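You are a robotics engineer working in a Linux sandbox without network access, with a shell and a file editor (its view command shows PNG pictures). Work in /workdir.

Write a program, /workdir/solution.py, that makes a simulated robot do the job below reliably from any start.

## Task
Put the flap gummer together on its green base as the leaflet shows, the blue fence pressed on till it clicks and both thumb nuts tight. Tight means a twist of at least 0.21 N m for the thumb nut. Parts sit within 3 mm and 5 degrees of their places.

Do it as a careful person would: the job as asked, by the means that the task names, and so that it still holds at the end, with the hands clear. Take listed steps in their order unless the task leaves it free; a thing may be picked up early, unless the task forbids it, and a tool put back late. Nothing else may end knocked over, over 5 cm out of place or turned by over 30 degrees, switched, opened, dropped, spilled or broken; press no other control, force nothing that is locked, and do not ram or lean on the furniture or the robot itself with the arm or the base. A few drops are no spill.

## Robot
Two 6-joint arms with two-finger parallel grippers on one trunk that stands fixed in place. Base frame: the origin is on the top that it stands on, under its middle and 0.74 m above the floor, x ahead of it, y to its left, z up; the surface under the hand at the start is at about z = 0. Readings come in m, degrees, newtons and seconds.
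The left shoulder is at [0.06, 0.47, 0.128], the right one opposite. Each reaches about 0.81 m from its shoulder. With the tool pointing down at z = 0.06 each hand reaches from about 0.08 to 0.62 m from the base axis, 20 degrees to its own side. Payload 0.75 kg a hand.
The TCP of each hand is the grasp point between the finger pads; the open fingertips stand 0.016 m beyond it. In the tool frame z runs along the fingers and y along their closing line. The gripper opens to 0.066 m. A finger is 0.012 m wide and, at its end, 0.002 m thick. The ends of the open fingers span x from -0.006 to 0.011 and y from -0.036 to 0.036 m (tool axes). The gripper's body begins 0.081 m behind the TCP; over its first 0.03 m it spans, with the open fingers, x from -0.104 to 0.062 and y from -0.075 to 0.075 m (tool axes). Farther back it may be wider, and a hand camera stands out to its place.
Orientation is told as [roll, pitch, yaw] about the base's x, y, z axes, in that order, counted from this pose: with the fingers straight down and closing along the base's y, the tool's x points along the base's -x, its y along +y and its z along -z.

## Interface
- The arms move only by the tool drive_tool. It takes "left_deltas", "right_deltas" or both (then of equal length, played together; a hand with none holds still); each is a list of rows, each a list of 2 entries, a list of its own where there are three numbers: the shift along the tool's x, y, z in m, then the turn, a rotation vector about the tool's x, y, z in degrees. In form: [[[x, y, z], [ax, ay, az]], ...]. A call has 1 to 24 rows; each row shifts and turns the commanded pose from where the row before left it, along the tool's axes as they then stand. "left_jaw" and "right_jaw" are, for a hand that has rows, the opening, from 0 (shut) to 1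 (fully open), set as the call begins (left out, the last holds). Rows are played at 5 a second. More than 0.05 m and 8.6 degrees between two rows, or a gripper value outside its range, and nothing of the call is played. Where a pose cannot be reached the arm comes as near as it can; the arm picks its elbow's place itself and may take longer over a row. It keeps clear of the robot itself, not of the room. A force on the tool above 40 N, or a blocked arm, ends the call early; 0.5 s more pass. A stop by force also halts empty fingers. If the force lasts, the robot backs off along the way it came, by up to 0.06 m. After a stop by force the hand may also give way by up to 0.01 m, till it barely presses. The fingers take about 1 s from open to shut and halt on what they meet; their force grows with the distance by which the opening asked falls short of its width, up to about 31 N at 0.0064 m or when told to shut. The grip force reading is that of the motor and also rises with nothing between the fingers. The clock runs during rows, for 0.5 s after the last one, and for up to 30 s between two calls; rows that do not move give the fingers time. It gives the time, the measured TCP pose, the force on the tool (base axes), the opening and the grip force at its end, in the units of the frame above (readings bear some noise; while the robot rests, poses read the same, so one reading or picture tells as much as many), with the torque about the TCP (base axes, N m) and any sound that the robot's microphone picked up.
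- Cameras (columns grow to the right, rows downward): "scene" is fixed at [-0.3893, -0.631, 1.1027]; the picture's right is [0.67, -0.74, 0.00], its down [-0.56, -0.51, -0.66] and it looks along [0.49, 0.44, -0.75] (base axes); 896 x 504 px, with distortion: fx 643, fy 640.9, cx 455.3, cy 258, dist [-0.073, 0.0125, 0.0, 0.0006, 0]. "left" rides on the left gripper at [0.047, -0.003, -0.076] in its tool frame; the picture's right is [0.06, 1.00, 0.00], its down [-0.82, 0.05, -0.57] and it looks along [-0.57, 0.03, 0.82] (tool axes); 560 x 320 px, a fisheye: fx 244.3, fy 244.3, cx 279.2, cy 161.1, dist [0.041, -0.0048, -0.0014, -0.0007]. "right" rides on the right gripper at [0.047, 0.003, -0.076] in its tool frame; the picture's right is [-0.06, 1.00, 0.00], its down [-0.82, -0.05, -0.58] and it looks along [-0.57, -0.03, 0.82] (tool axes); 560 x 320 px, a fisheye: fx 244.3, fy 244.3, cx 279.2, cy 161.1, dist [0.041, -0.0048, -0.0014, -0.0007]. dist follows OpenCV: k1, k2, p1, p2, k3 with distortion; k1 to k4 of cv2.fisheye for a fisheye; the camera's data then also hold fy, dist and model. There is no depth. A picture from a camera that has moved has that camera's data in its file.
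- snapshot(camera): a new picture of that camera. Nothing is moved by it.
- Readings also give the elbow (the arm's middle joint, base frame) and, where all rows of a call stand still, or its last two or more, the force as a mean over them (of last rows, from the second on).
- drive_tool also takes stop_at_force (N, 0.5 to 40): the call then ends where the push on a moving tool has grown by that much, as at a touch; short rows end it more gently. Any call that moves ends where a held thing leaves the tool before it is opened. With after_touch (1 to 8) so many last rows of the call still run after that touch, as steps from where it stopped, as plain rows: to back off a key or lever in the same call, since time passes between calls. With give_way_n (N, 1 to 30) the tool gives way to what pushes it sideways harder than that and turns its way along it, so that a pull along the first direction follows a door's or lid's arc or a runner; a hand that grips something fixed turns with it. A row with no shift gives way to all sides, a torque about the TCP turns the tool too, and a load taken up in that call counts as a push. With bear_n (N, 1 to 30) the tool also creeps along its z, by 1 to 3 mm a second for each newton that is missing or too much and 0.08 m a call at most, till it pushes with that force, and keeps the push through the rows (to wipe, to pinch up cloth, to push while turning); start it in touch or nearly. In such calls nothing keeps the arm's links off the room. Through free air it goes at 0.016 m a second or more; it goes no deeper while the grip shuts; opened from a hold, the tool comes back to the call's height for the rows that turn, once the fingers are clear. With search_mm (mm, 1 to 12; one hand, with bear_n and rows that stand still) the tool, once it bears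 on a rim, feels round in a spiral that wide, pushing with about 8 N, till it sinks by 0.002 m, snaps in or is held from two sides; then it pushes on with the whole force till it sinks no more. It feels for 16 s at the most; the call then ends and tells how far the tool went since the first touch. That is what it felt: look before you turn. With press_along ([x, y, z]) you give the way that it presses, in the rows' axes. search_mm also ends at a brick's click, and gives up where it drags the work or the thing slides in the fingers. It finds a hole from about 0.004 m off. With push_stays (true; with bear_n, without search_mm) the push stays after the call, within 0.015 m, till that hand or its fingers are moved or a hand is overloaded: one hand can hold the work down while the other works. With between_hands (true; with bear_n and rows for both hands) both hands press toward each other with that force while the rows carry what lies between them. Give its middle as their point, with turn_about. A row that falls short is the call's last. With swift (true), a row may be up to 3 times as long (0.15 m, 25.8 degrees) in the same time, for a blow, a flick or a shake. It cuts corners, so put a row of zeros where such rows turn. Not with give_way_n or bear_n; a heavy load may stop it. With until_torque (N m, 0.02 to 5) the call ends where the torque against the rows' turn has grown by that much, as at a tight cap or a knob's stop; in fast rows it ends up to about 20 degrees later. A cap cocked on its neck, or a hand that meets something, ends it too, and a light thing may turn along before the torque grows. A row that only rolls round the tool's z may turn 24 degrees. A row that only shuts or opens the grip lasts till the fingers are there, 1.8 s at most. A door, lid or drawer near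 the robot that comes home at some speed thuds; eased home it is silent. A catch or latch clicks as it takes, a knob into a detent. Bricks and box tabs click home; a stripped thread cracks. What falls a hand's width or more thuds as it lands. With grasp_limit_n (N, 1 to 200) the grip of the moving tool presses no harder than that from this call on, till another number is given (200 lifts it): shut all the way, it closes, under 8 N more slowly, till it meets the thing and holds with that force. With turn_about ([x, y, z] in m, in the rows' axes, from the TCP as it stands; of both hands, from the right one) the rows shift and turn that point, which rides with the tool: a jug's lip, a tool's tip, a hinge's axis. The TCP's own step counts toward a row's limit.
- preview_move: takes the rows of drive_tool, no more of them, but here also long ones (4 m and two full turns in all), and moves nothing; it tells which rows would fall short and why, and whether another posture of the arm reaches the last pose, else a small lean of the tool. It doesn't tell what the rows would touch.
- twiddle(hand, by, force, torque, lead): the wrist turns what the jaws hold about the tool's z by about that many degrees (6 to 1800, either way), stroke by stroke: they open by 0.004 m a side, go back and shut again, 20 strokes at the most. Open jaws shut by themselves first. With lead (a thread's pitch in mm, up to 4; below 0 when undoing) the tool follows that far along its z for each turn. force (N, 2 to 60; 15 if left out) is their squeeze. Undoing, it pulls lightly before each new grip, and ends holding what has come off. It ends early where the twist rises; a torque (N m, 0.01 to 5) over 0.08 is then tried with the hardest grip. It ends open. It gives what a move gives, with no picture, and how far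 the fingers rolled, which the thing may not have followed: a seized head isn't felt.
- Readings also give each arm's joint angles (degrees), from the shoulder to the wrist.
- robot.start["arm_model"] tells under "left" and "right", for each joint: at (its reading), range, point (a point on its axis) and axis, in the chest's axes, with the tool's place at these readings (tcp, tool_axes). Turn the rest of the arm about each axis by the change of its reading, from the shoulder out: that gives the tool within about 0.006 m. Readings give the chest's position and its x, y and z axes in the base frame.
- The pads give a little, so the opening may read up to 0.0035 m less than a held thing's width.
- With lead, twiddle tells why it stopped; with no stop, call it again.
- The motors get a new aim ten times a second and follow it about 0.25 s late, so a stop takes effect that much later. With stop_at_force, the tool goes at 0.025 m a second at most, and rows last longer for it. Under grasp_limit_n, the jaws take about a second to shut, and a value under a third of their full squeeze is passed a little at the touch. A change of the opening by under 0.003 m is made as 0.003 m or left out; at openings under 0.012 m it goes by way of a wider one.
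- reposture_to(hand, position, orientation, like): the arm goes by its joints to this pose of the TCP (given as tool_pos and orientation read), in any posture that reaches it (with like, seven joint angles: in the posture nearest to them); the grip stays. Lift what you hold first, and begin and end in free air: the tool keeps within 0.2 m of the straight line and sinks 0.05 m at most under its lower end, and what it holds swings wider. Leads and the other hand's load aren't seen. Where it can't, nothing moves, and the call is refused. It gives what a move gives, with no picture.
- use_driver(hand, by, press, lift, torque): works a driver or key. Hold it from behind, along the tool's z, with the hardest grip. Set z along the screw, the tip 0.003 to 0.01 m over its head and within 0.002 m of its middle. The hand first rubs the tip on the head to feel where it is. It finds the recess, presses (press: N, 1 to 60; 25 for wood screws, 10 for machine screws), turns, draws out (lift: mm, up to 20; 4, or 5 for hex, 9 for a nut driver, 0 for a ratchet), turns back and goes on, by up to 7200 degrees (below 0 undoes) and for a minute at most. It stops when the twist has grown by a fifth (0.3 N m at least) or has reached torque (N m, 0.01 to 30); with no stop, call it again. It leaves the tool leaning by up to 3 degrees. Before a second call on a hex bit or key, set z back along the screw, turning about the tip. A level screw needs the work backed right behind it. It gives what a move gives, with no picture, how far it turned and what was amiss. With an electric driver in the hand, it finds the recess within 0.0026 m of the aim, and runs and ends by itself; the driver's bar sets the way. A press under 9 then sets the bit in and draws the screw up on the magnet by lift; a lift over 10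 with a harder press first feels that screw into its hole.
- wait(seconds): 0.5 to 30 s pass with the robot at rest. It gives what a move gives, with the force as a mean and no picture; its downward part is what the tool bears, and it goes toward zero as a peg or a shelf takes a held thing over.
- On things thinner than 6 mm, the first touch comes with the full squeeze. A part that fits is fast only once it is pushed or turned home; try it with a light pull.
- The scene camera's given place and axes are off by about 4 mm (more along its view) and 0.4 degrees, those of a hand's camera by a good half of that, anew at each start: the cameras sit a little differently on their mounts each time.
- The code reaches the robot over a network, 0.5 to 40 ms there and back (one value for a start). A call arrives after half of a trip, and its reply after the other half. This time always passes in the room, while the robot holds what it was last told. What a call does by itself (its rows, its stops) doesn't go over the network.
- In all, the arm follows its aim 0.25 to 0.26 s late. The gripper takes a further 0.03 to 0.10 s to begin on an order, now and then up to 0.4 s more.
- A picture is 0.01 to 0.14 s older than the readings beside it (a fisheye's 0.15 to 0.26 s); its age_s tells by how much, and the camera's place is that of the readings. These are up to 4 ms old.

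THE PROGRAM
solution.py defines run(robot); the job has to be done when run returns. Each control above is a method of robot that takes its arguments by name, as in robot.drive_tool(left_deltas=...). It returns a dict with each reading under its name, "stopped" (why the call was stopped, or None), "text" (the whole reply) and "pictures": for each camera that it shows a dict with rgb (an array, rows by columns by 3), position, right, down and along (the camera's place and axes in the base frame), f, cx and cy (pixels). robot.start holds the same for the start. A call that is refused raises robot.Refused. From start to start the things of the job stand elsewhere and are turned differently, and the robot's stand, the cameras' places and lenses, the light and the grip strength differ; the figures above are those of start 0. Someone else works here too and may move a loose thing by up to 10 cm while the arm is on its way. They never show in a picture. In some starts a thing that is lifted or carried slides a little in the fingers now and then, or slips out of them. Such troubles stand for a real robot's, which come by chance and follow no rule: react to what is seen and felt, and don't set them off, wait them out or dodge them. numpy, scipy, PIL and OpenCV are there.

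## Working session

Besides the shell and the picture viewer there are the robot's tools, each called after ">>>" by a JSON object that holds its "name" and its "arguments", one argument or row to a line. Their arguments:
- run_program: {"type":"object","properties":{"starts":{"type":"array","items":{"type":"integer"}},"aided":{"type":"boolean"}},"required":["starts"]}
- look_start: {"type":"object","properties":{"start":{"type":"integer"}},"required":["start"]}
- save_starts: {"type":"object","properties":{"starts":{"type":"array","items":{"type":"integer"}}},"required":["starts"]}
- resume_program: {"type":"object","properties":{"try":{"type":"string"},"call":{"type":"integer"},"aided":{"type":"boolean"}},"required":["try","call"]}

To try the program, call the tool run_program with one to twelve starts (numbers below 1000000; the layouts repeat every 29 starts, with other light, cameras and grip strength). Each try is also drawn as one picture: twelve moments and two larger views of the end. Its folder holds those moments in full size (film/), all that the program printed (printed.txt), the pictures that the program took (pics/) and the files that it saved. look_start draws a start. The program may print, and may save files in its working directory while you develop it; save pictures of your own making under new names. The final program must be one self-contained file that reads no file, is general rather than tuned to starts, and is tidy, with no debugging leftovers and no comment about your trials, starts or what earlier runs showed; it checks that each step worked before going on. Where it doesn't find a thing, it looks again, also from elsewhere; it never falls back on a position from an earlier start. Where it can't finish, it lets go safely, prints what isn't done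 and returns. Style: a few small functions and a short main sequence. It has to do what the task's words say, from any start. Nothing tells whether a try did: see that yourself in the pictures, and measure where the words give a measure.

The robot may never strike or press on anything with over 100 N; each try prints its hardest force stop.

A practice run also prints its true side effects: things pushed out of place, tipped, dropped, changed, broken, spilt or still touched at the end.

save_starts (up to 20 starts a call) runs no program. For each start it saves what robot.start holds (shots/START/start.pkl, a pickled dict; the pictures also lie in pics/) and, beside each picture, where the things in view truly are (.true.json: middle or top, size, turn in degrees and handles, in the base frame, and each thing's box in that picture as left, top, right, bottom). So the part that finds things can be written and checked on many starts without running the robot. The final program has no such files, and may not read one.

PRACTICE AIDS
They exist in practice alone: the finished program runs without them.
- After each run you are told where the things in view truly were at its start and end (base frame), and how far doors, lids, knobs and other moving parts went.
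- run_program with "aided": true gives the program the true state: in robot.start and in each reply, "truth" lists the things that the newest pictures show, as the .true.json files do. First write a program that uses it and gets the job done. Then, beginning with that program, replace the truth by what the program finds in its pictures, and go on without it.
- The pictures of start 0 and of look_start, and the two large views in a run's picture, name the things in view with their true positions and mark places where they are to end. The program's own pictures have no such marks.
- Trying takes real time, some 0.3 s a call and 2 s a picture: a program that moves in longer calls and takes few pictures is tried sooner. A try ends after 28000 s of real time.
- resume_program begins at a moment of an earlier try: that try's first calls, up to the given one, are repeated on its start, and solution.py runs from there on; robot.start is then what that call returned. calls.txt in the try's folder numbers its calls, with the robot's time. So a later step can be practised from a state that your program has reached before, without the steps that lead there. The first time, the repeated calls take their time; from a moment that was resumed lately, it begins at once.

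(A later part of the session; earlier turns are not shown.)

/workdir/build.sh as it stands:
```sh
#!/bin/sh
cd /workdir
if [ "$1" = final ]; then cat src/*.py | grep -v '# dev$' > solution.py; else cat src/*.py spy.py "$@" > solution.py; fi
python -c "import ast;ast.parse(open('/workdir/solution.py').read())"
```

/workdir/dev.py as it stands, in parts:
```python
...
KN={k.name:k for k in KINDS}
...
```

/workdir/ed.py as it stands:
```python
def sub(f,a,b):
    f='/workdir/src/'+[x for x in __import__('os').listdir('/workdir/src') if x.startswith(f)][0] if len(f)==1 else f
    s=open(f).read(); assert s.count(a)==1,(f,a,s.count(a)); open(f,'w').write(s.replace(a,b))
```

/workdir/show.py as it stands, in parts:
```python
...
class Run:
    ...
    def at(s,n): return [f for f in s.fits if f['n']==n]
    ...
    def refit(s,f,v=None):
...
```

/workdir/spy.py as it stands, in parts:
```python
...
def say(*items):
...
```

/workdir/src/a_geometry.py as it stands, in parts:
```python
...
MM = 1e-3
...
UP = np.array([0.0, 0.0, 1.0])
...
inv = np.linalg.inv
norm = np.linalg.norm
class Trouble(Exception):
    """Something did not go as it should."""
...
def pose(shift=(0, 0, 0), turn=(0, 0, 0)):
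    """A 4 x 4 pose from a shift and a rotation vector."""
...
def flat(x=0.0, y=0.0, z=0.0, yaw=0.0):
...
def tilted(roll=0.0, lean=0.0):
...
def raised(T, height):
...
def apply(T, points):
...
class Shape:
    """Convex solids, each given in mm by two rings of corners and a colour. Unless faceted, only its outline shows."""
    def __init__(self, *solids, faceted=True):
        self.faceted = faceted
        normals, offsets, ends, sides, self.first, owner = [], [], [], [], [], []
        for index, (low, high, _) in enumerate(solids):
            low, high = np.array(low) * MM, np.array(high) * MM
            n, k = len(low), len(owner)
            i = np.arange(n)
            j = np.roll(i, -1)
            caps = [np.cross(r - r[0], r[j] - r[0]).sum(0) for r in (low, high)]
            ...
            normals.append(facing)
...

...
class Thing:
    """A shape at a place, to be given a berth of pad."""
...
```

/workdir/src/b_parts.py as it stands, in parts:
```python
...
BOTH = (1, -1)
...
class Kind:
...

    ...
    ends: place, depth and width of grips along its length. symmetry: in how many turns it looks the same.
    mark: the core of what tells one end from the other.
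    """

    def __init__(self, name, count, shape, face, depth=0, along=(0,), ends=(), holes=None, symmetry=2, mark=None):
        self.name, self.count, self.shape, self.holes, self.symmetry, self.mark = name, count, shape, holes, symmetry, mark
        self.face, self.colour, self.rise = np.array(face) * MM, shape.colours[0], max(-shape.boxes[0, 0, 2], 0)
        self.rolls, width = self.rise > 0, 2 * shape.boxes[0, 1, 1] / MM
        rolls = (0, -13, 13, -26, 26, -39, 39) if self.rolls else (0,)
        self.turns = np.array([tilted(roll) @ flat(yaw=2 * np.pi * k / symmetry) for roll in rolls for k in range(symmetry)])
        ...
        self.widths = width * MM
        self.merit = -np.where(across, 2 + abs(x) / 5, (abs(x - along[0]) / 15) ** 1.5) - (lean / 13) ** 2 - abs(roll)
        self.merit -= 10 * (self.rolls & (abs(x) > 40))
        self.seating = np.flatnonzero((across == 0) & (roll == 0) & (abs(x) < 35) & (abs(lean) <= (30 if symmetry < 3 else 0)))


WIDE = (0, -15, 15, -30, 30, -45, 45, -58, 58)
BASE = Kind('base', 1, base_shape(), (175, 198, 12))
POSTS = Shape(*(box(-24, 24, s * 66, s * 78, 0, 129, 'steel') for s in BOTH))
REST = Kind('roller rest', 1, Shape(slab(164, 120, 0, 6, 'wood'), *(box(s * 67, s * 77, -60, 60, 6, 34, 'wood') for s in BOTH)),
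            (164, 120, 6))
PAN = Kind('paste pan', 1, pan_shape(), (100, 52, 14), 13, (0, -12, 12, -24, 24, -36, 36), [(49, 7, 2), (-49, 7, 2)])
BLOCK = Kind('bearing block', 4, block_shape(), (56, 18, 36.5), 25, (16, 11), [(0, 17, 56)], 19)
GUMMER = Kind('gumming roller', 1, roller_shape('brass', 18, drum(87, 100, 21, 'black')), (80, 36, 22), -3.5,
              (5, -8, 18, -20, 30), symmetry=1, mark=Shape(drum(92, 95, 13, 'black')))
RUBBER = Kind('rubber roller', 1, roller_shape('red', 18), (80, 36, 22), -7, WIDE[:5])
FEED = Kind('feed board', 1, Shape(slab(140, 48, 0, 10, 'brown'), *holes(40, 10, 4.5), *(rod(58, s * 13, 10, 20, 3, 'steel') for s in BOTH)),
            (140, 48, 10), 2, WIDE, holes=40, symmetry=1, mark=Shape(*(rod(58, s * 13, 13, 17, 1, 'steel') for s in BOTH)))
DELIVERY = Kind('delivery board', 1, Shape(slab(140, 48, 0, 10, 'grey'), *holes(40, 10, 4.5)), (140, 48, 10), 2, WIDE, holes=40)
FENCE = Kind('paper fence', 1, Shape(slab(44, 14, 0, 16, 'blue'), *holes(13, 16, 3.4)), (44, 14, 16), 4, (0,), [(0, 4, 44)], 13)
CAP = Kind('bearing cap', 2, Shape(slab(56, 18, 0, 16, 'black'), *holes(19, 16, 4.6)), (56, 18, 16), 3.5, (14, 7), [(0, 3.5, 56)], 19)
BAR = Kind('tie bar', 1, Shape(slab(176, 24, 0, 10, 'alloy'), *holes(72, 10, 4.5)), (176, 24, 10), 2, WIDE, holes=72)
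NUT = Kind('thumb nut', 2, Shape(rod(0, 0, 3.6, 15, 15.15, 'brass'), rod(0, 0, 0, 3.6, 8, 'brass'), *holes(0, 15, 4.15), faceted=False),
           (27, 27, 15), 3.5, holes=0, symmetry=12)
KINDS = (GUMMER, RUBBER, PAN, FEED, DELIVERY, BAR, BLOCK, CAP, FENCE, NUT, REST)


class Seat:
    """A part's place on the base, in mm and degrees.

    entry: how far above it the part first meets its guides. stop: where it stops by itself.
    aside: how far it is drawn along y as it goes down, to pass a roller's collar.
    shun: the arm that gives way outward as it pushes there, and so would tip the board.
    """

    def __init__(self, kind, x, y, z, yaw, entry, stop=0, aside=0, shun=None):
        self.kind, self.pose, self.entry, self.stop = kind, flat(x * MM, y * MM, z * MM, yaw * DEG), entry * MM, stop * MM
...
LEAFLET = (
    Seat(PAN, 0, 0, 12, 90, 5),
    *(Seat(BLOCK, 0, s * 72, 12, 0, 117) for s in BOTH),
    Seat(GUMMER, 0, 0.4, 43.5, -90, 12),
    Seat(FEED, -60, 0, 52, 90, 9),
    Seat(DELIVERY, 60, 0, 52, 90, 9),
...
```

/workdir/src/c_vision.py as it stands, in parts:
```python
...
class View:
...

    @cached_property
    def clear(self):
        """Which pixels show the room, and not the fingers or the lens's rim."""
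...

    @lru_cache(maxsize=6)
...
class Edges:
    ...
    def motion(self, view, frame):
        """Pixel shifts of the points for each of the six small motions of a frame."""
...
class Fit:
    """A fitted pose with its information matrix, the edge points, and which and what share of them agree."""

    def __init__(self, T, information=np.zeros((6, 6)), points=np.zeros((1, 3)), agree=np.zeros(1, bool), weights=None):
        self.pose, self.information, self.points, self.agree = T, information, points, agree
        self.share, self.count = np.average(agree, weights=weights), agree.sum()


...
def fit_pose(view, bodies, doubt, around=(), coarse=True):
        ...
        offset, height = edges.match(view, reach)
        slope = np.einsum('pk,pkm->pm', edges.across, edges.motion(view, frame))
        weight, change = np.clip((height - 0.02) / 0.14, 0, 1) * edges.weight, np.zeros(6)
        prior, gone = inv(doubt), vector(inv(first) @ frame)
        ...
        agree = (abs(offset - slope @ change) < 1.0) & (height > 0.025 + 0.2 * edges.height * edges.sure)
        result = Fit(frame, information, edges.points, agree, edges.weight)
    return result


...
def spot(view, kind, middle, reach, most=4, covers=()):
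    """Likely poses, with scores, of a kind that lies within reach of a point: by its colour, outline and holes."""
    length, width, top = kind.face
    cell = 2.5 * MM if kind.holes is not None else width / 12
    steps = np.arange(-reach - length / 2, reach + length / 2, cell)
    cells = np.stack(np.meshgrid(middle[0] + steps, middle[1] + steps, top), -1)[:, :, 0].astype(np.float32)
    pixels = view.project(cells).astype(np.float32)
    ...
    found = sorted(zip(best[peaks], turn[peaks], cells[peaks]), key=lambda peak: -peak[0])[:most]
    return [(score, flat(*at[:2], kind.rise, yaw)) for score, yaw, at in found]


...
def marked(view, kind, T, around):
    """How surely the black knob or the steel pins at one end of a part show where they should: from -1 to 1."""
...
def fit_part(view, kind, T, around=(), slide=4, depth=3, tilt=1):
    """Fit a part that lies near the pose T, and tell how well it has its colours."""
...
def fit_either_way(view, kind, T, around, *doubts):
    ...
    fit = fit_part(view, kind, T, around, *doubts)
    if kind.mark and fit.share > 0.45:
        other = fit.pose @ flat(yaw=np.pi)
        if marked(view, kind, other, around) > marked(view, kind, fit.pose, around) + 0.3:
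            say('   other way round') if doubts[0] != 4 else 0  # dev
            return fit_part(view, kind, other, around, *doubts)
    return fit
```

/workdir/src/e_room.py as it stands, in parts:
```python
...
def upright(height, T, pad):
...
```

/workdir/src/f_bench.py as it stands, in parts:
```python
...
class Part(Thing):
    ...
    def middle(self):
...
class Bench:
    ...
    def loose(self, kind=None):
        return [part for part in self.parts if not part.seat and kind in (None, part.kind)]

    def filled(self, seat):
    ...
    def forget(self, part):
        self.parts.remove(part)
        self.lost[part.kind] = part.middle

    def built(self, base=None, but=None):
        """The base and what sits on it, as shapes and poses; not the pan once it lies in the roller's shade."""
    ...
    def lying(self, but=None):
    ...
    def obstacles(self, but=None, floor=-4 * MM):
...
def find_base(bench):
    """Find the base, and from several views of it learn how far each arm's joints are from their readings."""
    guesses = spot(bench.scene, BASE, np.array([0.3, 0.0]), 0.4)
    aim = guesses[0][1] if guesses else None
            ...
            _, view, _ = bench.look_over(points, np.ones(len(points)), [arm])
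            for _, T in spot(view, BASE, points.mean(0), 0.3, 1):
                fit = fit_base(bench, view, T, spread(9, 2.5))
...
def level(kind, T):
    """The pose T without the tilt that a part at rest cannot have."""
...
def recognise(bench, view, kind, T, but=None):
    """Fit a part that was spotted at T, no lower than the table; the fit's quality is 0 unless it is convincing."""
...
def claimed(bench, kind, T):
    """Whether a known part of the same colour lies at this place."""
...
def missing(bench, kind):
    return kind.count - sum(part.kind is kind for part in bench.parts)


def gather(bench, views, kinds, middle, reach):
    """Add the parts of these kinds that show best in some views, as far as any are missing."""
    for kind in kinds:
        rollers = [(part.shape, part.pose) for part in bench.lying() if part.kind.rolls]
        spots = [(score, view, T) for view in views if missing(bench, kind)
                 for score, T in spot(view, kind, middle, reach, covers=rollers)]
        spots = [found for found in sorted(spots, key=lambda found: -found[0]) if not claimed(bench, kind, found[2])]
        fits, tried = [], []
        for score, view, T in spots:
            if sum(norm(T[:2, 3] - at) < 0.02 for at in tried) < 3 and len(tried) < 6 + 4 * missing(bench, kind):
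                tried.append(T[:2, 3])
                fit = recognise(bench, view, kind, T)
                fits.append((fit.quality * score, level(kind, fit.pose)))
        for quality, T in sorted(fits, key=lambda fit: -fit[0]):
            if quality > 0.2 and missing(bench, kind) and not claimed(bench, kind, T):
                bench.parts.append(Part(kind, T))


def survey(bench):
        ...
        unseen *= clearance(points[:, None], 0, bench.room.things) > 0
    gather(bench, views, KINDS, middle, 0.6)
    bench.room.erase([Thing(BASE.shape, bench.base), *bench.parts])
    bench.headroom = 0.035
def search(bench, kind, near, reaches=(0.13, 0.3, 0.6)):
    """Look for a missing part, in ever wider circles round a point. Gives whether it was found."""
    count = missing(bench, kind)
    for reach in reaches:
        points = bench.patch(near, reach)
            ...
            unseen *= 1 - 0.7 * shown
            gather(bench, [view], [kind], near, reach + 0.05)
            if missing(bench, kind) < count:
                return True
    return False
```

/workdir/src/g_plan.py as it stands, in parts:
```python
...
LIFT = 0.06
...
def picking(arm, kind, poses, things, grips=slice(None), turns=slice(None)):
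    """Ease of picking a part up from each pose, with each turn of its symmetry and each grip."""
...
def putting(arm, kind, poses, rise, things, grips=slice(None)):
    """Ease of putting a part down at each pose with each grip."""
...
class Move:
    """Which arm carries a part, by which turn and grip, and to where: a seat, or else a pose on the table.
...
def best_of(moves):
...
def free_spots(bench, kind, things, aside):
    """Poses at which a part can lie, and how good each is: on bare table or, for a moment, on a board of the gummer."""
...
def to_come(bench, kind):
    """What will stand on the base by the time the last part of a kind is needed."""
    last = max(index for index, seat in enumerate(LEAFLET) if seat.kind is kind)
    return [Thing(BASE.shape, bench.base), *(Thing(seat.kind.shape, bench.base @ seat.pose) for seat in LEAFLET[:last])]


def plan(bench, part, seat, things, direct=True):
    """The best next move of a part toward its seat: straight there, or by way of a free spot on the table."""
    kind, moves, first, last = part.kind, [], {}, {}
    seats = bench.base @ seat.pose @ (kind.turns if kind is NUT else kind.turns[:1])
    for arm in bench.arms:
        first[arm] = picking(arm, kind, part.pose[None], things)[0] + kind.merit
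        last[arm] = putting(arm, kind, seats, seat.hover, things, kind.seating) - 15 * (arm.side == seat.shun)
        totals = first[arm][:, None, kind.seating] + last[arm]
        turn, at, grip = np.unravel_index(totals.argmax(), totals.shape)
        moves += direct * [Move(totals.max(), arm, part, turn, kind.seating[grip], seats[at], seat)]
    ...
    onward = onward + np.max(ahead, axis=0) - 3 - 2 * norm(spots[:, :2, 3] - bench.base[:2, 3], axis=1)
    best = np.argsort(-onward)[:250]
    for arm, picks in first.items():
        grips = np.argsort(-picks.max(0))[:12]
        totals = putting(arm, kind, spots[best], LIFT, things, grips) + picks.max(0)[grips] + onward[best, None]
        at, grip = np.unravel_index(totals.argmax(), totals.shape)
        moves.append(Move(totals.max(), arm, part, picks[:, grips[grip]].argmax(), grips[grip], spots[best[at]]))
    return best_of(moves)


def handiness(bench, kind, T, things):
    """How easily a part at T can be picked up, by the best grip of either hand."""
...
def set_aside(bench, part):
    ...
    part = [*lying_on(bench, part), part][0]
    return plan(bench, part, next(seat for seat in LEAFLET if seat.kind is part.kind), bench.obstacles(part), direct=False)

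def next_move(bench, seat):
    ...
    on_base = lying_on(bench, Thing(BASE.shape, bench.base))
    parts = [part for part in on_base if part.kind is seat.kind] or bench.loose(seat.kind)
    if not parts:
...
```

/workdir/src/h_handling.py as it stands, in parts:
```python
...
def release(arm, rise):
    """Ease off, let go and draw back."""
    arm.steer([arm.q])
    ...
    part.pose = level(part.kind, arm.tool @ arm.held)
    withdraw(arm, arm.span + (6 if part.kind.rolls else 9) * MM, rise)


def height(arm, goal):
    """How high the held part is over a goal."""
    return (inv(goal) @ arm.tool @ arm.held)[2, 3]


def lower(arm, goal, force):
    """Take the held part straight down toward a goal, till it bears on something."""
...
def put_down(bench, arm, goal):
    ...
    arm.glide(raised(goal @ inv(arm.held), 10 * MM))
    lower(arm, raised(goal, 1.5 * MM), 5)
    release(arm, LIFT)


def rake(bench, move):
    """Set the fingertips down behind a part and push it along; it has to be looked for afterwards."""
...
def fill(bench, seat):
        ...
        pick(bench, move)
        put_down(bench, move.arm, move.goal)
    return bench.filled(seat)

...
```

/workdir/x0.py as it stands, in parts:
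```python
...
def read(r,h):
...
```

View /workdir/v/a.png

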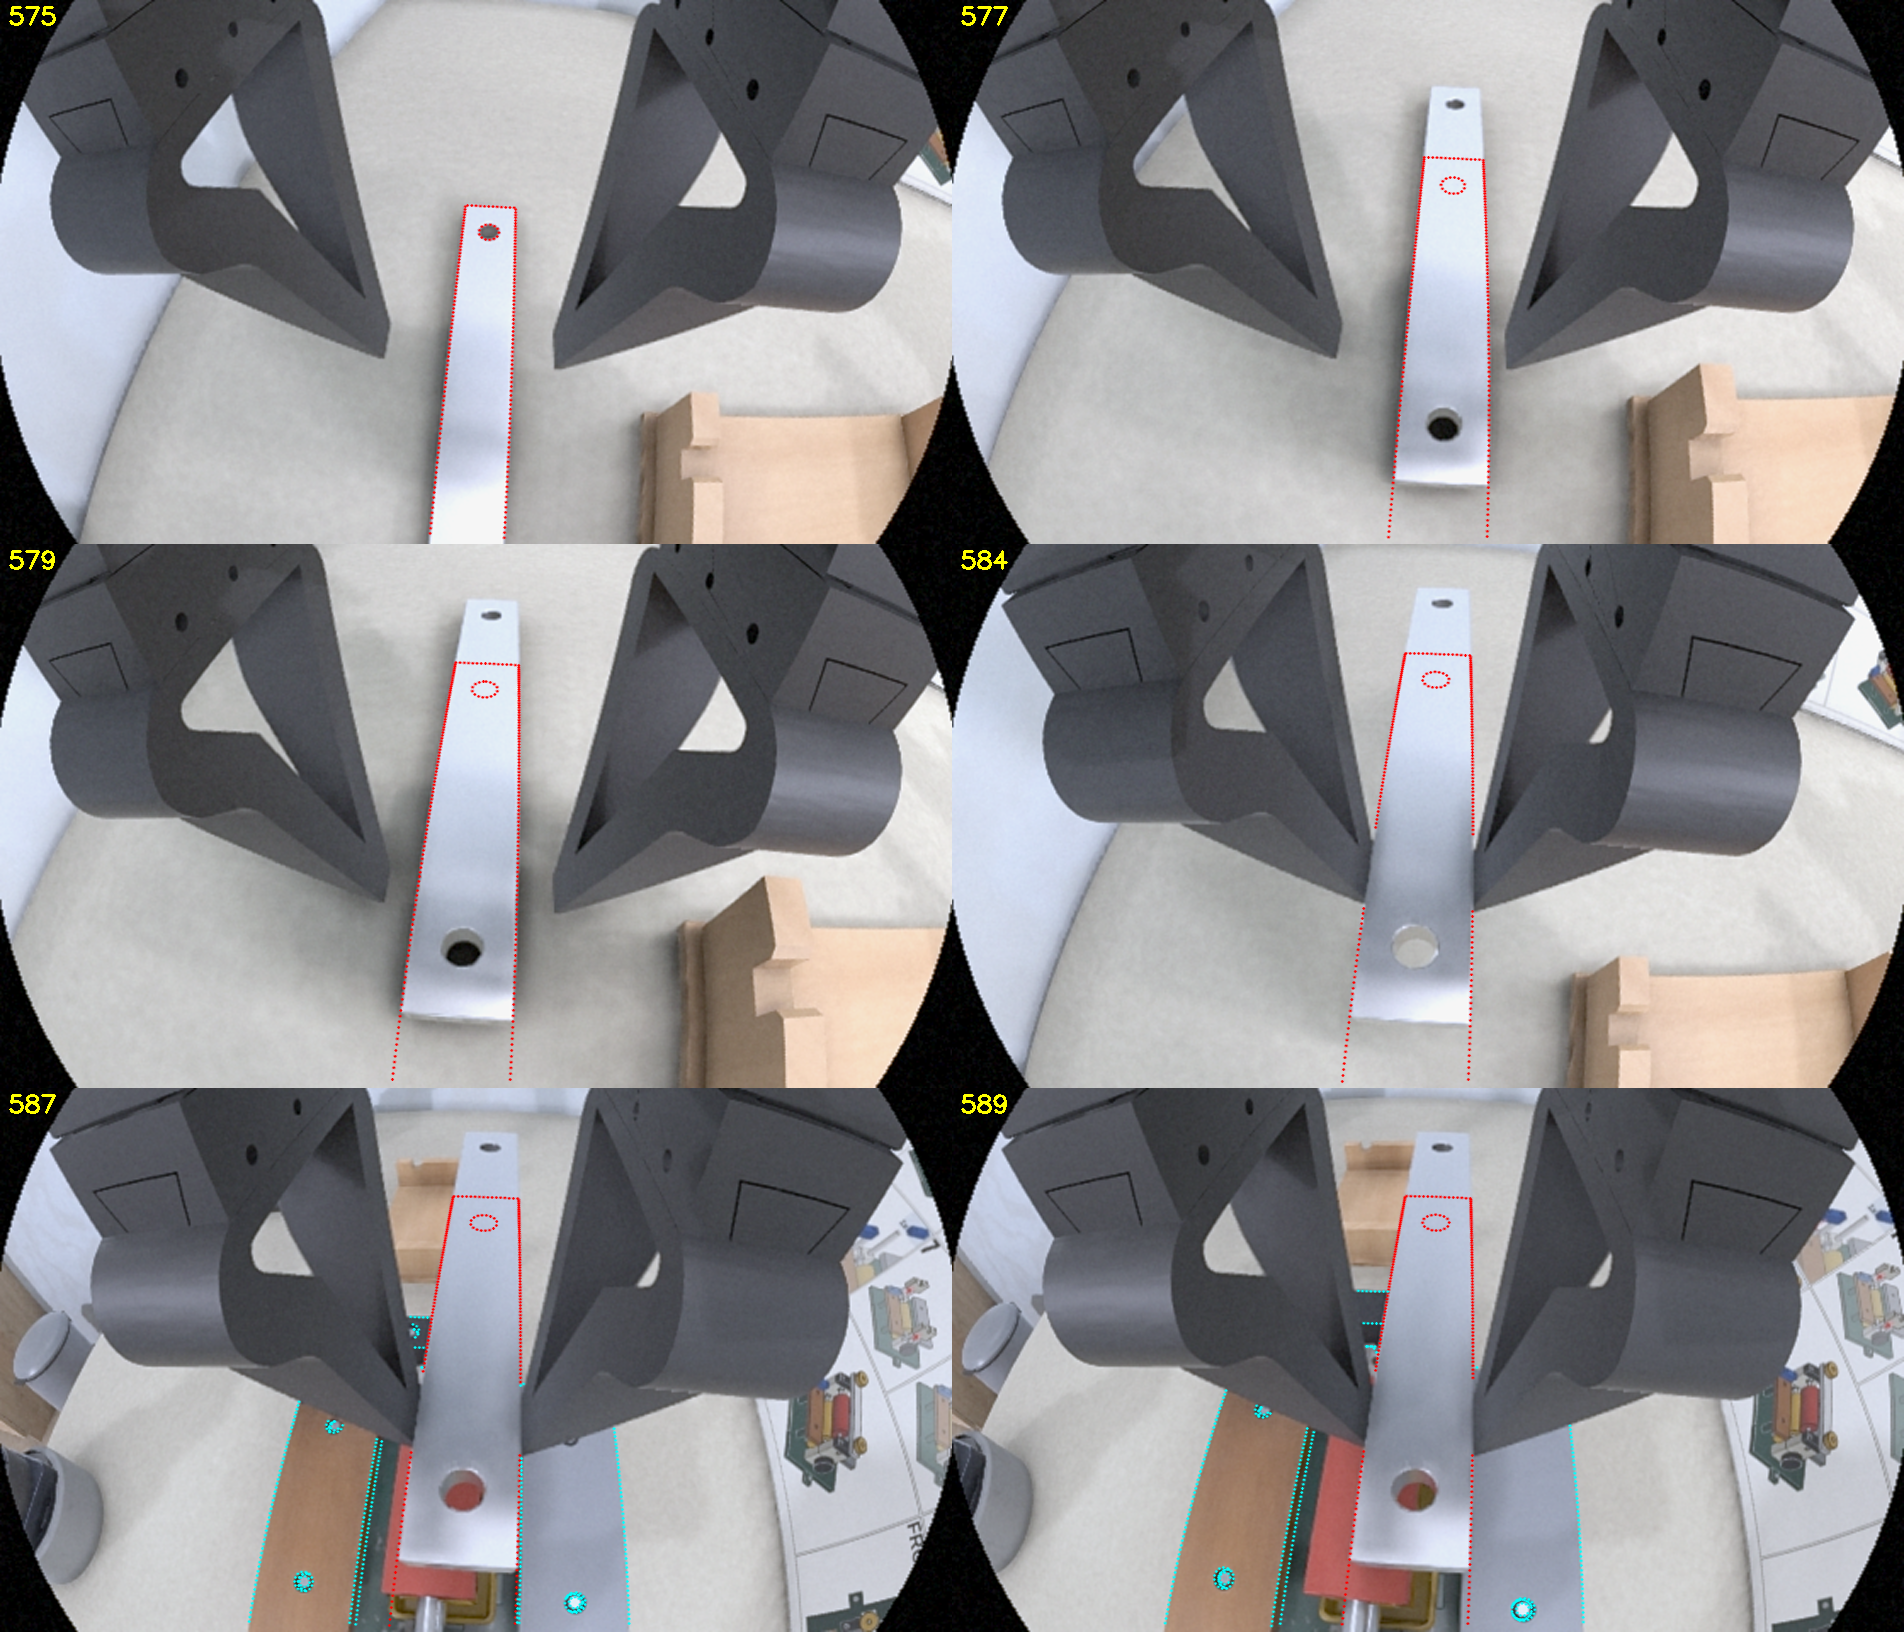

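```bash
cd /workdir && python - <<'E'
from ed import sub
sub('c','''    """A fitted pose with its information matrix, the edge points, and which and what share of them agree."""

    def __init__(self, T, information=np.zeros((6, 6)), points=np.zeros((1, 3)), agree=np.zeros(1, bool), weights=None):
        self.pose, self.information, self.points, self.agree = T, information, points, agree
        self.share, self.count = np.average(agree, weights=weights), agree.sum()
''','''    """A fitted pose with its information matrix; how many edge points agree, what share of all, and of those across its x."""

    def __init__(self, T, information=np.zeros((6, 6)), agree=np.zeros(1), weights=1.0, crosswise=1.0):
        self.pose, self.information, self.count = T, information, agree.sum()
        self.share, self.ends = (np.sum(agree * w) / np.sum(w) for w in (weights, weights * (crosswise + 1e-3)))
''')
sub('c','''        slope = np.einsum('pk,pkm->pm', edges.across, edges.motion(view, frame))
''','''        motion = edges.motion(view, frame)
        slope = np.einsum('pk,pkm->pm', edges.across, motion)
''')
sub('c','''result = Fit(frame, information, edges.points, agree, edges.weight)''','''result = Fit(frame, information, agree, edges.weight, (slope[:, 0] / norm(motion[..., 0], axis=1)) ** 4)''')
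E
grep -n "\.points\|\.agree" src/*.py | grep -v "self.points\|edges.points"; cat > tends.py <<'E'
from show import *
import os
rows=[]
for d in sorted(sum((glob.glob('runs/'+p+'*') for p in sys.argv[1:]),[])):
    if not os.path.exists(d+'/fits.pkl'): continue
    R=Run(d[5:]); last={}
    for f in R.fits:
        if f['who'][1] in('follow','fit_either_way','inspect') or f['who'][0]=='check_hold':
            if f['who'][1]=='fit_either_way' and f['n']<95: continue
            k=f['who'][0] if f['who'][0]=='check_hold' else 'inspect' if f['who'][1]=='inspect' else 'follow'
            if f['bodies'][0][0] in ('tie bar','feed board','delivery board','paste pan','rubber roller','gumming roller'): last[f['n'],k]=f
    for (n,k),f in last.items():
        if len(R.at(n))>5: continue
        g=R.refit(f); rows.append((f['bodies'][0][0],k,g.share,g.ends,d[5:],n))
pickle.dump(rows,open('ends.pkl','wb'))
for name in sorted({r[0] for r in rows}):
    for k in('follow','check_hold','inspect'):
        r=sorted([r for r in rows if r[0]==name and r[1]==k and r[2]>.35],key=lambda r:r[3])
        print(name,k,len(r),np.percentile([x[3] for x in r],[5,25,50]).round(2),' '.join('%.2f/%.2f:%s@%d'%(x[3],x[2],x[4][-2:],x[5]) for x in r[:7]))
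E
timeout 570 python tends.py 043_ 038_
```

```text
delivery board follow 57 [0.94 1.   1.  ] 0.89/0.96:87@331 0.91/0.96:83@270 0.92/0.98:87@329 0.95/0.97:91@286 0.96/0.97:94@300 0.96/0.99:77@302 0.97/0.99:84@281
delivery board check_hold 57 [0.76 0.85 0.9 ] 0.75/0.85:85@361 0.76/0.86:86@296 0.76/0.86:85@363 0.76/0.87:88@267 0.78/0.88:70@301 0.78/0.86:84@290 0.79/0.88:82@287
delivery board inspect 19 [0.92 0.98 1.  ] 0.89/0.94:82@300 0.92/0.97:93@294 0.94/0.96:71@290 0.96/0.98:94@319 0.97/0.97:70@313 0.99/1.00:77@324 0.99/0.99:92@309
feed board follow 78 [0.53 0.87 0.92] 0.45/0.63:85@261 0.45/0.63:85@259 0.47/0.63:77@270 0.53/0.62:85@281 0.54/0.61:85@263 0.60/0.60:85@283 0.60/0.67:77@272
feed board check_hold 62 [0.55 0.78 0.85] 0.46/0.78:77@283 0.47/0.80:77@280 0.48/0.81:77@285 0.55/0.68:89@259 0.56/0.83:79@250 0.60/0.67:90@257 0.66/0.85:82@261
feed board inspect 19 [0.92 0.95 0.97] 0.88/0.95:86@280 0.92/0.97:89@269 0.92/0.95:79@261 0.95/0.96:92@261 0.95/0.96:82@271 0.96/0.97:72@313 0.96/0.97:71@262
gumming roller follow 61 [0.44 0.65 0.72] 0.23/0.73:90@205 0.27/0.70:90@207 0.38/0.72:92@204 0.44/0.80:87@220 0.46/0.85:71@195 0.47/0.84:71@212 0.54/0.86:85@202
gumming roller check_hold 74 [0.57 0.79 0.84] 0.36/0.82:71@217 0.43/0.76:72@272 0.48/0.82:71@221 0.50/0.80:72@269 0.60/0.78:87@226 0.63/0.85:87@229 0.66/0.68:88@214
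gumming roller inspect 19 [0.83 0.92 0.94] 0.82/0.70:94@267 0.84/0.67:88@228 0.88/0.74:70@249 0.88/0.76:91@252 0.92/0.81:71@233 0.92/0.80:83@236 0.93/0.80:82@246
paste pan follow 57 [0.89 1.   1.  ] 0.85/0.75:72@98 0.85/0.78:72@96 0.86/0.97:80@127 0.89/0.80:80@106 0.90/0.98:80@129 0.96/0.77:80@104 0.97/0.86:80@102
paste pan check_hold 79 [0.82 0.98 1.  ] 0.64/0.90:71@107 0.70/0.91:80@139 0.78/0.93:80@141 0.81/0.95:92@105 0.82/0.80:80@116 0.83/0.82:80@113 0.86/0.96:85@102
paste pan inspect 19 [1. 1. 1.] 1.00/1.00:70@120 1.00/1.00:71@123 1.00/1.00:72@146 1.00/1.00:77@143 1.00/1.00:80@150 1.00/1.00:82@142 1.00/1.00:84@141
rubber roller follow 62 [0.68 0.91 0.96] 0.49/0.84:77@102 0.60/0.85:84@423 0.67/0.85:84@427 0.67/0.84:87@530 0.78/0.85:84@425 0.78/0.78:92@266 0.80/0.95:70@471
rubber roller check_hold 59 [0.62 0.76 0.93] 0.53/0.82:70@481 0.54/0.82:84@437 0.62/0.84:77@519 0.62/0.85:93@465 0.65/0.86:90@464 0.67/0.88:77@517 0.69/0.89:82@473
rubber roller inspect 17 [0.4  0.76 0.85] 0.33/0.77:90@472 0.41/0.80:71@498 0.73/0.90:84@445 0.74/0.89:77@527 0.76/0.78:92@493 0.77/0.61:88@432 0.79/0.89:70@491
tie bar follow 94 [0.06 0.25 1.  ] 0.01/0.67:92@822 0.01/0.79:91@579 0.02/0.52:91@613 0.03/0.36:92@762 0.05/0.40:92@636 0.07/0.47:92@697 0.08/0.40:91@789
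tie bar check_hold 50 [0.17 0.96 1.  ] 0.01/0.62:91@584 0.01/0.69:91@587 0.01/0.72:91@589 0.38/0.62:87@721 0.40/0.56:87@719 0.75/0.85:91@111 0.76/0.80:91@108
tie bar inspect 18 [0.   0.65 0.8 ] 0.00/0.44:91@603 0.00/0.46:91@605 0.20/0.91:87@735 0.25/0.46:91@601 0.63/0.95:83@586 0.70/0.97:77@652 0.76/0.96:93@602
```

```bash
cd /workdir && python - <<'E'
from ed import sub
# ---- shapes
sub('a','''        self.faceted = faceted
        normals''','''        self.solids, self.faceted = solids, faceted
        normals''')
sub('a','''    @cached_property
    def dots(self):''','''    def resting(self, R):
        """The pose in which the shape, turned by R, lies on the table about the origin, and the shape as it lies so."""
        corners = apply(R, self.ends[:, 0])
        T = pose((corners.min(0) + corners.max(0) * [1, 1, 0]) / [-2, -2, -1]) @ R
        solids = [(*(apply(T, np.array(ring) * MM) / MM for ring in rings), colour) for *rings, colour in self.solids]
        return T, Shape(*solids, faceted=self.faceted)

    def slanted(self, R):
        """The pose of the shape when it is tipped by R about an edge of its foot."""
        foot = np.where(R[2, :3] < 0, self.high, self.low) * [1, 1, 0]
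        return pose(foot) @ R @ pose(-foot)

    @cached_property
    def dots(self):''')
sub('b','''    mark: the core of what tells one end from the other.
    """

    def __init__(self, name, count, shape, face, depth=0, along=(0,), ends=(), holes=None, symmetry=2, mark=None):''','''    mark: the core of what tells one end from the other. steep: how far the hand best leans as it grips.
    """

    def __init__(self, name, count, shape, face, depth=0, along=(0,), ends=(), holes=None, symmetry=2, mark=None, steep=0):''')
sub('b','''        self.rolls, width = self.rise > 0, 2 * shape.boxes[0, 1, 1] / MM
''','''        self.rolls, width = self.rise > MM, 2 * shape.boxes[0, 1, 1] / MM
        self.upright, self.attitudes = self, [self]
''')
sub('b','''(abs(x - along[0]) / 15) ** 1.5) - (lean / 13) ** 2 - abs(roll)
        self.merit -= 10 * (self.rolls & (abs(x) > 40))
''','''(abs(x - [*along, 0][0]) / 15) ** 1.5 * (steep == 0))
        self.merit -= ((abs(lean) - steep) / 13) ** 2 + abs(roll) + 10 * (self.rolls & (abs(x) > 40))
''')
sub('b','''

WIDE = (''','''

class Tipped(Kind):
    """A kind as it may lie after a fall, turned by a roll and a lean; let go at one of the slants, it falls right or nearer to it."""

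    def __init__(self, kind, turn, slants, *grips, **more):
        T, shape = kind.shape.resting(tilted(*turn))
        holes = kind.holes if T[2, 2] < -0.5 else None
        super().__init__(kind.name, kind.count, shape, abs(T[:3, :3]).round() @ kind.face / MM, *grips, holes=holes, **more)
        self.upright, self.rightings = kind, np.array([kind.shape.slanted(tilted(*slant)) @ inv(T) for slant in slants])
        kind.attitudes.append(self)


WIDE = (''')
sub('b','''KINDS = (GUMMER, RUBBER, PAN, FEED, DELIVERY, BAR, BLOCK, CAP, FENCE, NUT, REST)
''','''KINDS = (GUMMER, RUBBER, PAN, FEED, DELIVERY, BAR, BLOCK, CAP, FENCE, NUT, REST)
TIPPED = (
    Tipped(FEED, (0, 175.5), [(0, s * slant) for s in BOTH for slant in (50, 65)], 2, (-52, 52), symmetry=1, steep=50),
    Tipped(BAR, (90, 0), [(58, 0)], 12, WIDE[:5]),
    Tipped(BLOCK, (90, 0), [(0, 0), (10, 0)], 0, (), [(0, 3, 56)], symmetry=1, steep=45),
    Tipped(BLOCK, (0, 90), [(0, 0), (0, 15)], 25, symmetry=1, steep=45),
    Tipped(BLOCK, (180, 0), [(90, 0), (105, 0)], 0, (), [(0, 12, 56)], steep=45),
    Tipped(CAP, (90, 0), [(0, 0), (20, 0)], 0, (), [(0, 3, 56)], steep=40),
    Tipped(FENCE, (90, 0), [(0, 0), (15, 0)], 0, (), [(0, 2, 44)], steep=40),
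    Tipped(NUT, (0, 180), [(0, 65)], 2, symmetry=12, steep=54),
)
''')
# ---- vision
sub('c','''    cell = 2.5 * MM if kind.holes is not None else width / 12
''','''    cell = max(2.5 * MM, width / 12 * (kind.holes is None))
''')
sub('c','''middle[1] + steps, top), -1)''','''middle[1] + steps, middle[2] + top), -1)''')
sub('c','''    return [(score, flat(*at[:2], kind.rise, yaw)) for score, yaw, at in found]''','''    return [(score, flat(*at[:2], middle[2] + kind.rise, yaw)) for score, yaw, at in found]''')
sub('c','''that lies within reach of a point: by''','''that lies within reach of a point, on its level: by''')
sub('c','''    if kind.mark and fit.share > 0.45:
        other = fit.pose @ flat(yaw=np.pi)
        if marked(view, kind, other, around) > marked(view, kind, fit.pose, around) + 0.3:
            say('   other way round') if doubts[0] != 4 else 0  # dev
            return fit_part(view, kind, other, around, *doubts)
    return fit''','''    other = fit.pose @ flat(yaw=np.pi)
    if kind.symmetry > 1 or fit.share < 0.45:
        return fit
    if not kind.mark:
        other = fit_part(view, kind, other, around, *doubts)
        return other if other.share > fit.share + 0.04 else fit
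    turned = marked(view, kind, other, around) > marked(view, kind, fit.pose, around) + 0.3
    return fit_part(view, kind, other, around, *doubts) if turned else fit''')
# ---- bench
sub('f','''kind in (None, part.kind)]''','''kind in (None, part.kind.upright)]''')
sub('f','''        self.lost[part.kind] = part.middle''','''        self.lost[part.kind.upright] = part.middle * [1, 1, 0]''')
sub('f','''BASE, np.array([0.3, 0.0]), 0.4)''','''BASE, np.array([0.3, 0, 0]), 0.4)''')
sub('f','''spot(view, BASE, points.mean(0), 0.3, 1)''','''spot(view, BASE, points.mean(0) * [1, 1, 0], 0.3, 1)''')
sub('f','''sum(part.kind is kind for part in bench.parts)''','''sum(part.kind.upright is kind for part in bench.parts)''')
sub('f','''def gather(bench, views, kinds, middle, reach):
    """Add the parts of these kinds that show best in some views, as far as any are missing."""
    for kind in kinds:
        rollers = [(part.shape, part.pose) for part in bench.lying() if part.kind.rolls]
        spots = [(score, view, T) for view in views if missing(bench, kind)
                 for score, T in spot(view, kind, middle, reach, covers=rollers)]
        spots = [found for found in sorted(spots, key=lambda found: -found[0]) if not claimed(bench, kind, found[2])]
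        fits, tried = [], []
        for score, view, T in spots:
            if sum(norm(T[:2, 3] - at) < 0.02 for at in tried) < 3 and len(tried) < 6 + 4 * missing(bench, kind):
                tried.append(T[:2, 3])
                fit = recognise(bench, view, kind, T)
                fits.append((fit.quality * score, level(kind, fit.pose)))
        for quality, T in sorted(fits, key=lambda fit: -fit[0]):
            if quality > 0.2 and missing(bench, kind) and not claimed(bench, kind, T):
                bench.parts.append(Part(kind, T))
''','''def candidates(bench, views, kind, middle, reach):
    """Parts of a kind that seem to lie within reach of a point, each with how clearly it shows."""
    rollers, tried = [(part.shape, part.pose) for part in bench.lying() if part.kind.rolls], []
    spots = [(score, view, T) for view in views for score, T in spot(view, kind, middle, reach, covers=rollers)]
    for score, view, T in sorted(spots, key=lambda found: -found[0]):
        fresh = sum(norm(T[:2, 3] - at) < 0.02 for at in tried) < 3 and not claimed(bench, kind, T)
        if fresh and len(tried) < 6 + 4 * missing(bench, kind.upright):
            tried.append(T[:2, 3])
            fit = recognise(bench, view, kind, T)
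            if fit.quality * score > 0.2:
                yield fit.quality, score, Part(kind, level(kind, fit.pose))


def admit(bench, ranked):
    """Add the best of some parts to the known ones, as far as any are missing."""
    for _, part in sorted(ranked, key=lambda found: -found[0]):
        if missing(bench, part.kind.upright) and not claimed(bench, part.kind, part.pose):
            bench.parts.append(part)
''')
sub('f','''    gather(bench, views, KINDS, middle, 0.6)
''','''    for kind in KINDS:
        admit(bench, [(quality * score, part) for quality, score, part in candidates(bench, views, kind, middle, 0.6)])
''')
sub('f','''    """Look for a missing part, in ever wider circles round a point. Gives whether it was found."""
    count = missing(bench, kind)
''','''    """Look for a missing part in ever wider circles round a point: any way up, on the table, the base or its boards."""
    count = missing(bench, kind)
    shelves = [(apply(T, UP * shape.boxes[0, 1, 2]), 0.11) for shape, T in bench.built() if shape.high[0] > 0.06 > -shape.low[2] + 0.05]
''')
sub('f','''            gather(bench, [view], [kind], near, reach + 0.05)
            if missing(bench, kind) < count:
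                return True
    return False
''','''            admit(bench, [(quality * score ** 0.3, part) for area in [(near, reach + 0.05), *shelves] for lying in kind.attitudes
                          for quality, score, part in candidates(bench, [view], lying, *area)])
            if missing(bench, kind) < count:
                return
''')
# ---- planning
sub('g','''def plan(bench, part, seat, things, direct=True):
    """The best next move of a part toward its seat: straight there, or by way of a free spot on the table."""
    kind, moves, first, last = part.kind, [], {}, {}
    seats = bench.base @ seat.pose @ (kind.turns if kind is NUT else kind.turns[:1])
    for arm in bench.arms:
        first[arm] = picking(arm, kind, part.pose[None], things)[0] + kind.merit
        last[arm] = putting(arm, kind, seats, seat.hover, things, kind.seating) - 15 * (arm.side == seat.shun)
        totals = first[arm][:, None, kind.seating] + last[arm]
''','''def relay(bench, part, things, spots, onward, choices=12):
    """The best move of a part to one of some poses on the table, given how good each of them is."""
    kind, best, moves = part.kind, np.argsort(-onward)[:250], []
    for arm in bench.arms:
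        picks = picking(arm, kind, part.pose[None], things)[0] + kind.merit
        grips = np.argsort(-picks.max(0))[:choices]
        totals = putting(arm, kind, spots[best], LIFT, things, grips) + picks.max(0)[grips] + onward[best, None]
        at, grip = np.unravel_index(totals.argmax(), totals.shape)
        moves.append(Move(totals.max(), arm, part, picks[:, grips[grip]].argmax(), grips[grip], spots[best[at]]))
    return best_of(moves)


def set_right(bench, part, things):
    """The best move that lets a tipped part fall right side up or nearer to that, or else takes it to another place."""
    spots, scores = free_spots(bench, part.kind.upright, things, True)
    righted = spots @ bench.random.choice(part.kind.rightings, len(spots))
    return best_of([relay(bench, part, things, righted, scores - 2, 36), relay(bench, part, things, spots, scores - 22)])


def plan(bench, part, seat, things, direct=True):
    """The best next move of a part toward its seat: straight there, or by way of a free spot on the table."""
    kind, moves, last = part.kind, [], {}
    if kind is not seat.kind:
        return set_right(bench, part, things)
    seats = bench.base @ seat.pose @ (kind.turns if kind is NUT else kind.turns[:1])
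    for arm in bench.arms:
        first = picking(arm, kind, part.pose[None], things, kind.seating)[0] + kind.merit[kind.seating]
        last[arm] = putting(arm, kind, seats, seat.hover, things, kind.seating) - 15 * (arm.side == seat.shun)
        totals = first[:, None] + last[arm]
''')
sub('g','''    best = np.argsort(-onward)[:250]
    for arm, picks in first.items():
        grips = np.argsort(-picks.max(0))[:12]
        totals = putting(arm, kind, spots[best], LIFT, things, grips) + picks.max(0)[grips] + onward[best, None]
        at, grip = np.unravel_index(totals.argmax(), totals.shape)
        moves.append(Move(totals.max(), arm, part, picks[:, grips[grip]].argmax(), grips[grip], spots[best[at]]))
    return best_of(moves)


def handiness''','''    return best_of([*moves, relay(bench, part, things, spots, onward)])


def handiness''')
sub('g','''if seat.kind is kind)
    return [Thing(BASE''','''if seat.kind is kind.upright)
    return [Thing(BASE''')
sub('g','''if seat.kind is part.kind), bench.obstacles(part)''','''if seat.kind is part.kind.upright), bench.obstacles(part)''')
sub('g','''[part for part in on_base if part.kind is seat.kind]''','''[part for part in on_base if part.kind.upright is seat.kind]''')
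# ---- handling
sub('h','''    return (inv(goal) @ arm.tool @ arm.held)[2, 3]
''','''    return (arm.tool @ arm.held - goal)[2, 3]
''')
sub('h','''        put_down(bench, move.arm, move.goal)
    return''','''        put_down(bench, move.arm, move.goal)
    return''')
sub('h','''    lower(arm, raised(goal, 1.5 * MM), 5)
    release(arm, LIFT)
''','''    lower(arm, raised(goal, 1.5 * MM), 5)
    part = release(arm, LIFT)
    if part.kind in TIPPED:
        bench.forget(part)
''')
sub('h','''    """Ease off, let go and draw back."""''','''    """Ease off, let go and draw back. Gives the part."""''')
sub('h','''else 9) * MM, rise)
''','''else 9) * MM, rise)
    return part
''')
E
grep -n "gather\|search(" src/*.py *.py | grep -v "^solution\|^x[0-9]" | head; cat resume.py why.py
```

```text
src/f_bench.py:237:def search(bench, kind, near, reaches=(0.13, 0.3, 0.6)):
src/h_handling.py:256:            search(bench, kind, near)
ins.py:9:        v=re.search(r'\[([-\d. ]+)\| ([-\d. ]+)\]',l); v=[float(x) for x in (v[1]+v[2]).split()] if v else None
ins.py:10:        F=re.search(r'F \[.*?, .*?, (.*?)\]',l)
ins.py:21:        elif 'heard' in l and '!!' in l: cur+=' <'+re.search(r"'heard': '(.*?)'",l)[1][:12]+'>'
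reg.py:6:    t0=time.time(); gather(b,views,KINDS,base[:3,3],.6)
slips.py:12:            name=re.search(r'MOVE (.*?) (left|right)',mv); side=name[2]; name=name[1]
t2.py:6:    m=re.search(r'\(row (\d+): (.*?); short by ([\d.]+) m and ([\d.]+)',t)
"""resume.py RUN FIRST [LAST] [extra.py]: builds a solution.py that goes on from a checkpoint"""
import sys,pickle,glob,zlib,base64,os
d=f'/workdir/runs/{sys.argv[1]}'; first=int(sys.argv[2]); last=int(sys.argv[3]) if len(sys.argv)>3 else 99
st=pickle.load(open(d+'/check.pkl','rb'))[first]; start=pickle.load(open(d+'/log.pkl','rb'))[0]
for p in start['pictures'].values(): p['rgb']=p['rgb']//8*8
open('/workdir/state.py','w').write('STATE = %r\n'%base64.b64encode(zlib.compress(pickle.dumps((st,start,first,last)))))
os.system('/workdir/build.sh state.py '+' '.join(sys.argv[4:]))
print('try',os.path.basename(d),'call',st['call'],os.path.getsize('/workdir/solution.py'))
"""why.py RUN step: why planning is hard"""
import sys,pickle
exec(open('/workdir/solution.py').read())
class R: Refused=Exception
def load(run,k):
    start,log=pickle.load(open(f'/workdir/runs/{run}/log.pkl','rb')); st=pickle.load(open(f'/workdir/runs/{run}/check.pkl','rb'))[k]
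    r=R(); r.start=[x[2] for x in log[:st['call']] if x[0]=='drive_tool'][-1]
    return restore(r,st,start),start
def chart(b,name='v/a.png'):
    im=np.dstack([b.room.bare*120+60]*3).astype(np.uint8)
    for t,c in [(t,(0,0,255)) for t in b.room.things]+[(Thing(BASE.shape,b.base),(0,200,0))]+[(p,(255,150,0)) for p in b.lying()]:
        m=clearance((b.room.cells+0.015*UP)[:,:,None],0,[t])<0.004
        im[m]=(im[m]*.4+np.array(c)*.6)
    im=cv2.resize(im.transpose(1,0,2)[::-1,::-1],None,fx=3,fy=3,interpolation=cv2.INTER_NEAREST); cv2.imwrite(name,im)
if __name__=='__main__':
    b,start=load(sys.argv[1],int(sys.argv[2])); seat=STEPS[int(sys.argv[2])][1]
    print('corner',b.room.corner,'sheets',[(t.pose[:2,3].round(3),round(heading(t.pose)/DEG)) for t in b.room.things[len(b.room.robot)+1:]])
    for part in b.loose(seat.kind):
        say(part.kind.name,part.pose)
        things=b.obstacles(part)
        for arm in b.arms:
            f=lambda th:(picking(arm,part.kind,part.pose[None],th)+part.kind.merit).max()
            print(arm.side,(arm.offsets/DEG).round(1),'all %.1f none %.1f'%(f(things),f(things[:1])))
            if np.isfinite(f(things[:1])):
              for i,t in enumerate(things[1:]):
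                s=f([things[0],t])
                if s<f(things[:1])-1: print('   blocked by',i,getattr(getattr(t,'kind',None),'name',None),t.pose[:3,3].round(3),'%.1f'%s)
    chart(b)
```

```bash
cd /workdir && python - <<'E'
from ed import sub
sub('b','''(abs(x - [*along, 0][0]) / 15) ** 1.5 * (steep == 0))''','''0 if steep else (abs(x - along[0]) / 15) ** 1.5)''')
sub('b','''        self.rolls, width = self.rise > MM, 2 * shape.boxes[0, 1, 1] / MM
''','''        self.rolls, width = self.rise > MM, 2 * max(self.rise, shape.high[1] * (self.rise < MM)) / MM
''')
sub('b','''        self.rolls, width = self.rise > MM, 2 * max(self.rise, shape.high[1] * (self.rise < MM)) / MM
        self.upright, self.attitudes = self, [self]
''','''        self.rolls, self.upright, self.attitudes = self.rise > MM, self, [self]
        width = 2 * (self.rise if self.rolls else shape.high[1]) / MM
''')
sub('b','''    Tipped(BLOCK, (90, 0), [(0, 0), (10, 0)], 0, (), [(0, 3, 56)], symmetry=1, steep=45),
    Tipped(BLOCK, (0, 90), [(0, 0), (0, 15)], 25, symmetry=1, steep=45),
    Tipped(BLOCK, (180, 0), [(90, 0), (105, 0)], 0, (), [(0, 12, 56)], steep=45),
    Tipped(CAP, (90, 0), [(0, 0), (20, 0)], 0, (), [(0, 3, 56)], steep=40),
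    Tipped(FENCE, (90, 0), [(0, 0), (15, 0)], 0, (), [(0, 2, 44)], steep=40),
''','''    Tipped(BLOCK, (90, 0), [(0, 0), (10, 0)], 3, ends=[(0, 3, 56)], symmetry=1, steep=45),
    Tipped(BLOCK, (0, 90), [(0, 0), (0, 15)], 25, symmetry=1, steep=45),
    Tipped(BLOCK, (180, 0), [(90, 0), (105, 0)], 12, ends=[(0, 12, 56)], steep=45),
    Tipped(CAP, (90, 0), [(0, 0), (20, 0)], 3, ends=[(0, 3, 56)], steep=40),
    Tipped(FENCE, (90, 0), [(0, 0), (15, 0)], 2, ends=[(0, 2, 44)], steep=40),
''')
sub('f','''    shelves = [(apply(T, UP * shape.boxes[0, 1, 2]), 0.11) for shape, T in bench.built() if shape.high[0] > 0.06 > -shape.low[2] + 0.05]
''','''    shelves = [(apply(bench.base, UP * BASE.face[2]), 0.11), *((top[:3, 3], 0.07) for top in bench.boards())]
''')
sub('f','''    def lying(self, but=None):''','''    def boards(self):
        """The tops of the boards that are in place."""
        return [self.base @ raised(seat.pose, seat.kind.face[2]) for seat in LEAFLET if seat.kind in (FEED, DELIVERY) and self.filled(seat)]

    def lying(self, but=None):''')
sub('f','''def search(bench, kind, near, reaches=(0.13, 0.3, 0.6)):''','''def search(bench, kind, near):''')
sub('f','''    for reach in reaches:''','''    for reach in (0.13, 0.3, 0.6):''')
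sub('g','''    for board in [part for part in bench.parts if part.seat and part.kind in (FEED, DELIVERY) and not aside]:
        top = bench.base @ board.seat.pose @ flat(z=board.kind.face[2])
''','''    for top in [] if aside else bench.boards():
''')
sub('h','''def lift(bench, arm):''','''def check_attitude(bench, view, part):
    """See from close by which way up a part lies."""
    fits = {kind: recognise(bench, view, kind, part.pose, part) for kind in part.kind.upright.attitudes}
    kind = max(fits, key=lambda kind: fits[kind].quality + 0.1 * (kind is part.kind))
    say('   attitudes', [round(float(fit.quality), 2) for fit in fits.values()])  # dev
    if kind is not part.kind:
        bench.parts[bench.parts.index(part)] = Part(kind, level(kind, fits[kind].pose))
        raise Trouble(f'the {kind.name} lies another way up')


def lift(bench, arm):''')
E
cat > tatt.py <<'E'
"""attitude qualities at the first close look of each pick"""
from show import *
import os
class B:
    def bodies(s,*a): return s.around
rows=[]
for d in sorted(sum((glob.glob('runs/'+p+'*') for p in sys.argv[1:]),[])):
    if not os.path.exists(d+'/fits.pkl'): continue
    R=Run(d[5:]); seen=set(); txt=open(d+'/printed.txt').read().split('\n')
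    firsts=[int([x for x in txt[i+1:i+6] if 'follow' in x][0].split()[0]) for i,l in enumerate(txt) if ' MOVE ' in l and any('follow' in x for x in txt[i+1:i+3])]
    for n in firsts:
        f=R.at(n)[-1]; kind=KN[f['bodies'][0][0]]
        if len(kind.attitudes)<2 or f['share']<.5: continue
        b=B(); b.around=R.bodies(f,'around'); v=R.view(n); T=level(kind,f['pose'])
        q=[recognise(b,v,k,T).quality for k in kind.attitudes]; rows.append((kind.name,d[5:],n,q))
for name in sorted({r[0] for r in rows}):
    r=sorted([r for r in rows if r[0]==name],key=lambda r:r[3][0]-max(r[3][1:]))
    print(name,len(r),'median',np.median([x[3] for x in r],0).round(2),' '.join('%s:%s@%d'%(np.round(x[3],2),x[1][-2:],x[2]) for x in r[:6]))
E
timeout 570 python tatt.py 043_ 038_start85 038_start7
```

```text
bearing block 79 median [0.73 0.   0.   0.84] [0.64 0.   0.   0.86]:88@162 [0.63 0.   0.   0.83]:71@361 [0.65 0.   0.   0.85]:71@161 [0.68 0.   0.   0.87]:79@349 [0.68 0.   0.   0.87]:94@173 [0.64 0.   0.   0.83]:85@161
bearing cap 37 median [0.88 0.6 ] [0.82 0.82]:70@494 [0.93 0.82]:93@478 [0.82 0.7 ]:71@561 [0.84 0.73]:94@518 [0.71 0.57]:83@521 [0.94 0.8 ]:92@522
feed board 24 median [0.8  0.76] [0.6  0.81]:85@322 [0.85 0.95]:89@247 [0.81 0.87]:85@301 [0.59 0.63]:85@279 [0.79 0.82]:72@289 [0.82 0.84]:85@253
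paper fence 39 median [0.95 0.59] [0.85 0.8 ]:70@344 [0.98 0.81]:88@283 [0.94 0.77]:83@295 [0.97 0.8 ]:71@304 [0.95 0.78]:77@352 [0.97 0.79]:85@543
thumb nut 39 median [0.78 0.78] [0.79 0.86]:70@670 [0.77 0.84]:70@618 [0.68 0.75]:87@767 [0.74 0.8 ]:87@799 [0.78 0.84]:88@608 [0.78 0.84]:90@644
tie bar 19 median [0.95 0.  ] [0.39 0.57]:92@611 [0. 0.]:91@611 [0.95 0.62]:92@586 [0.9 0. ]:77@621 [0.93 0.  ]:93@567 [0.94 0.  ]:87@705
```

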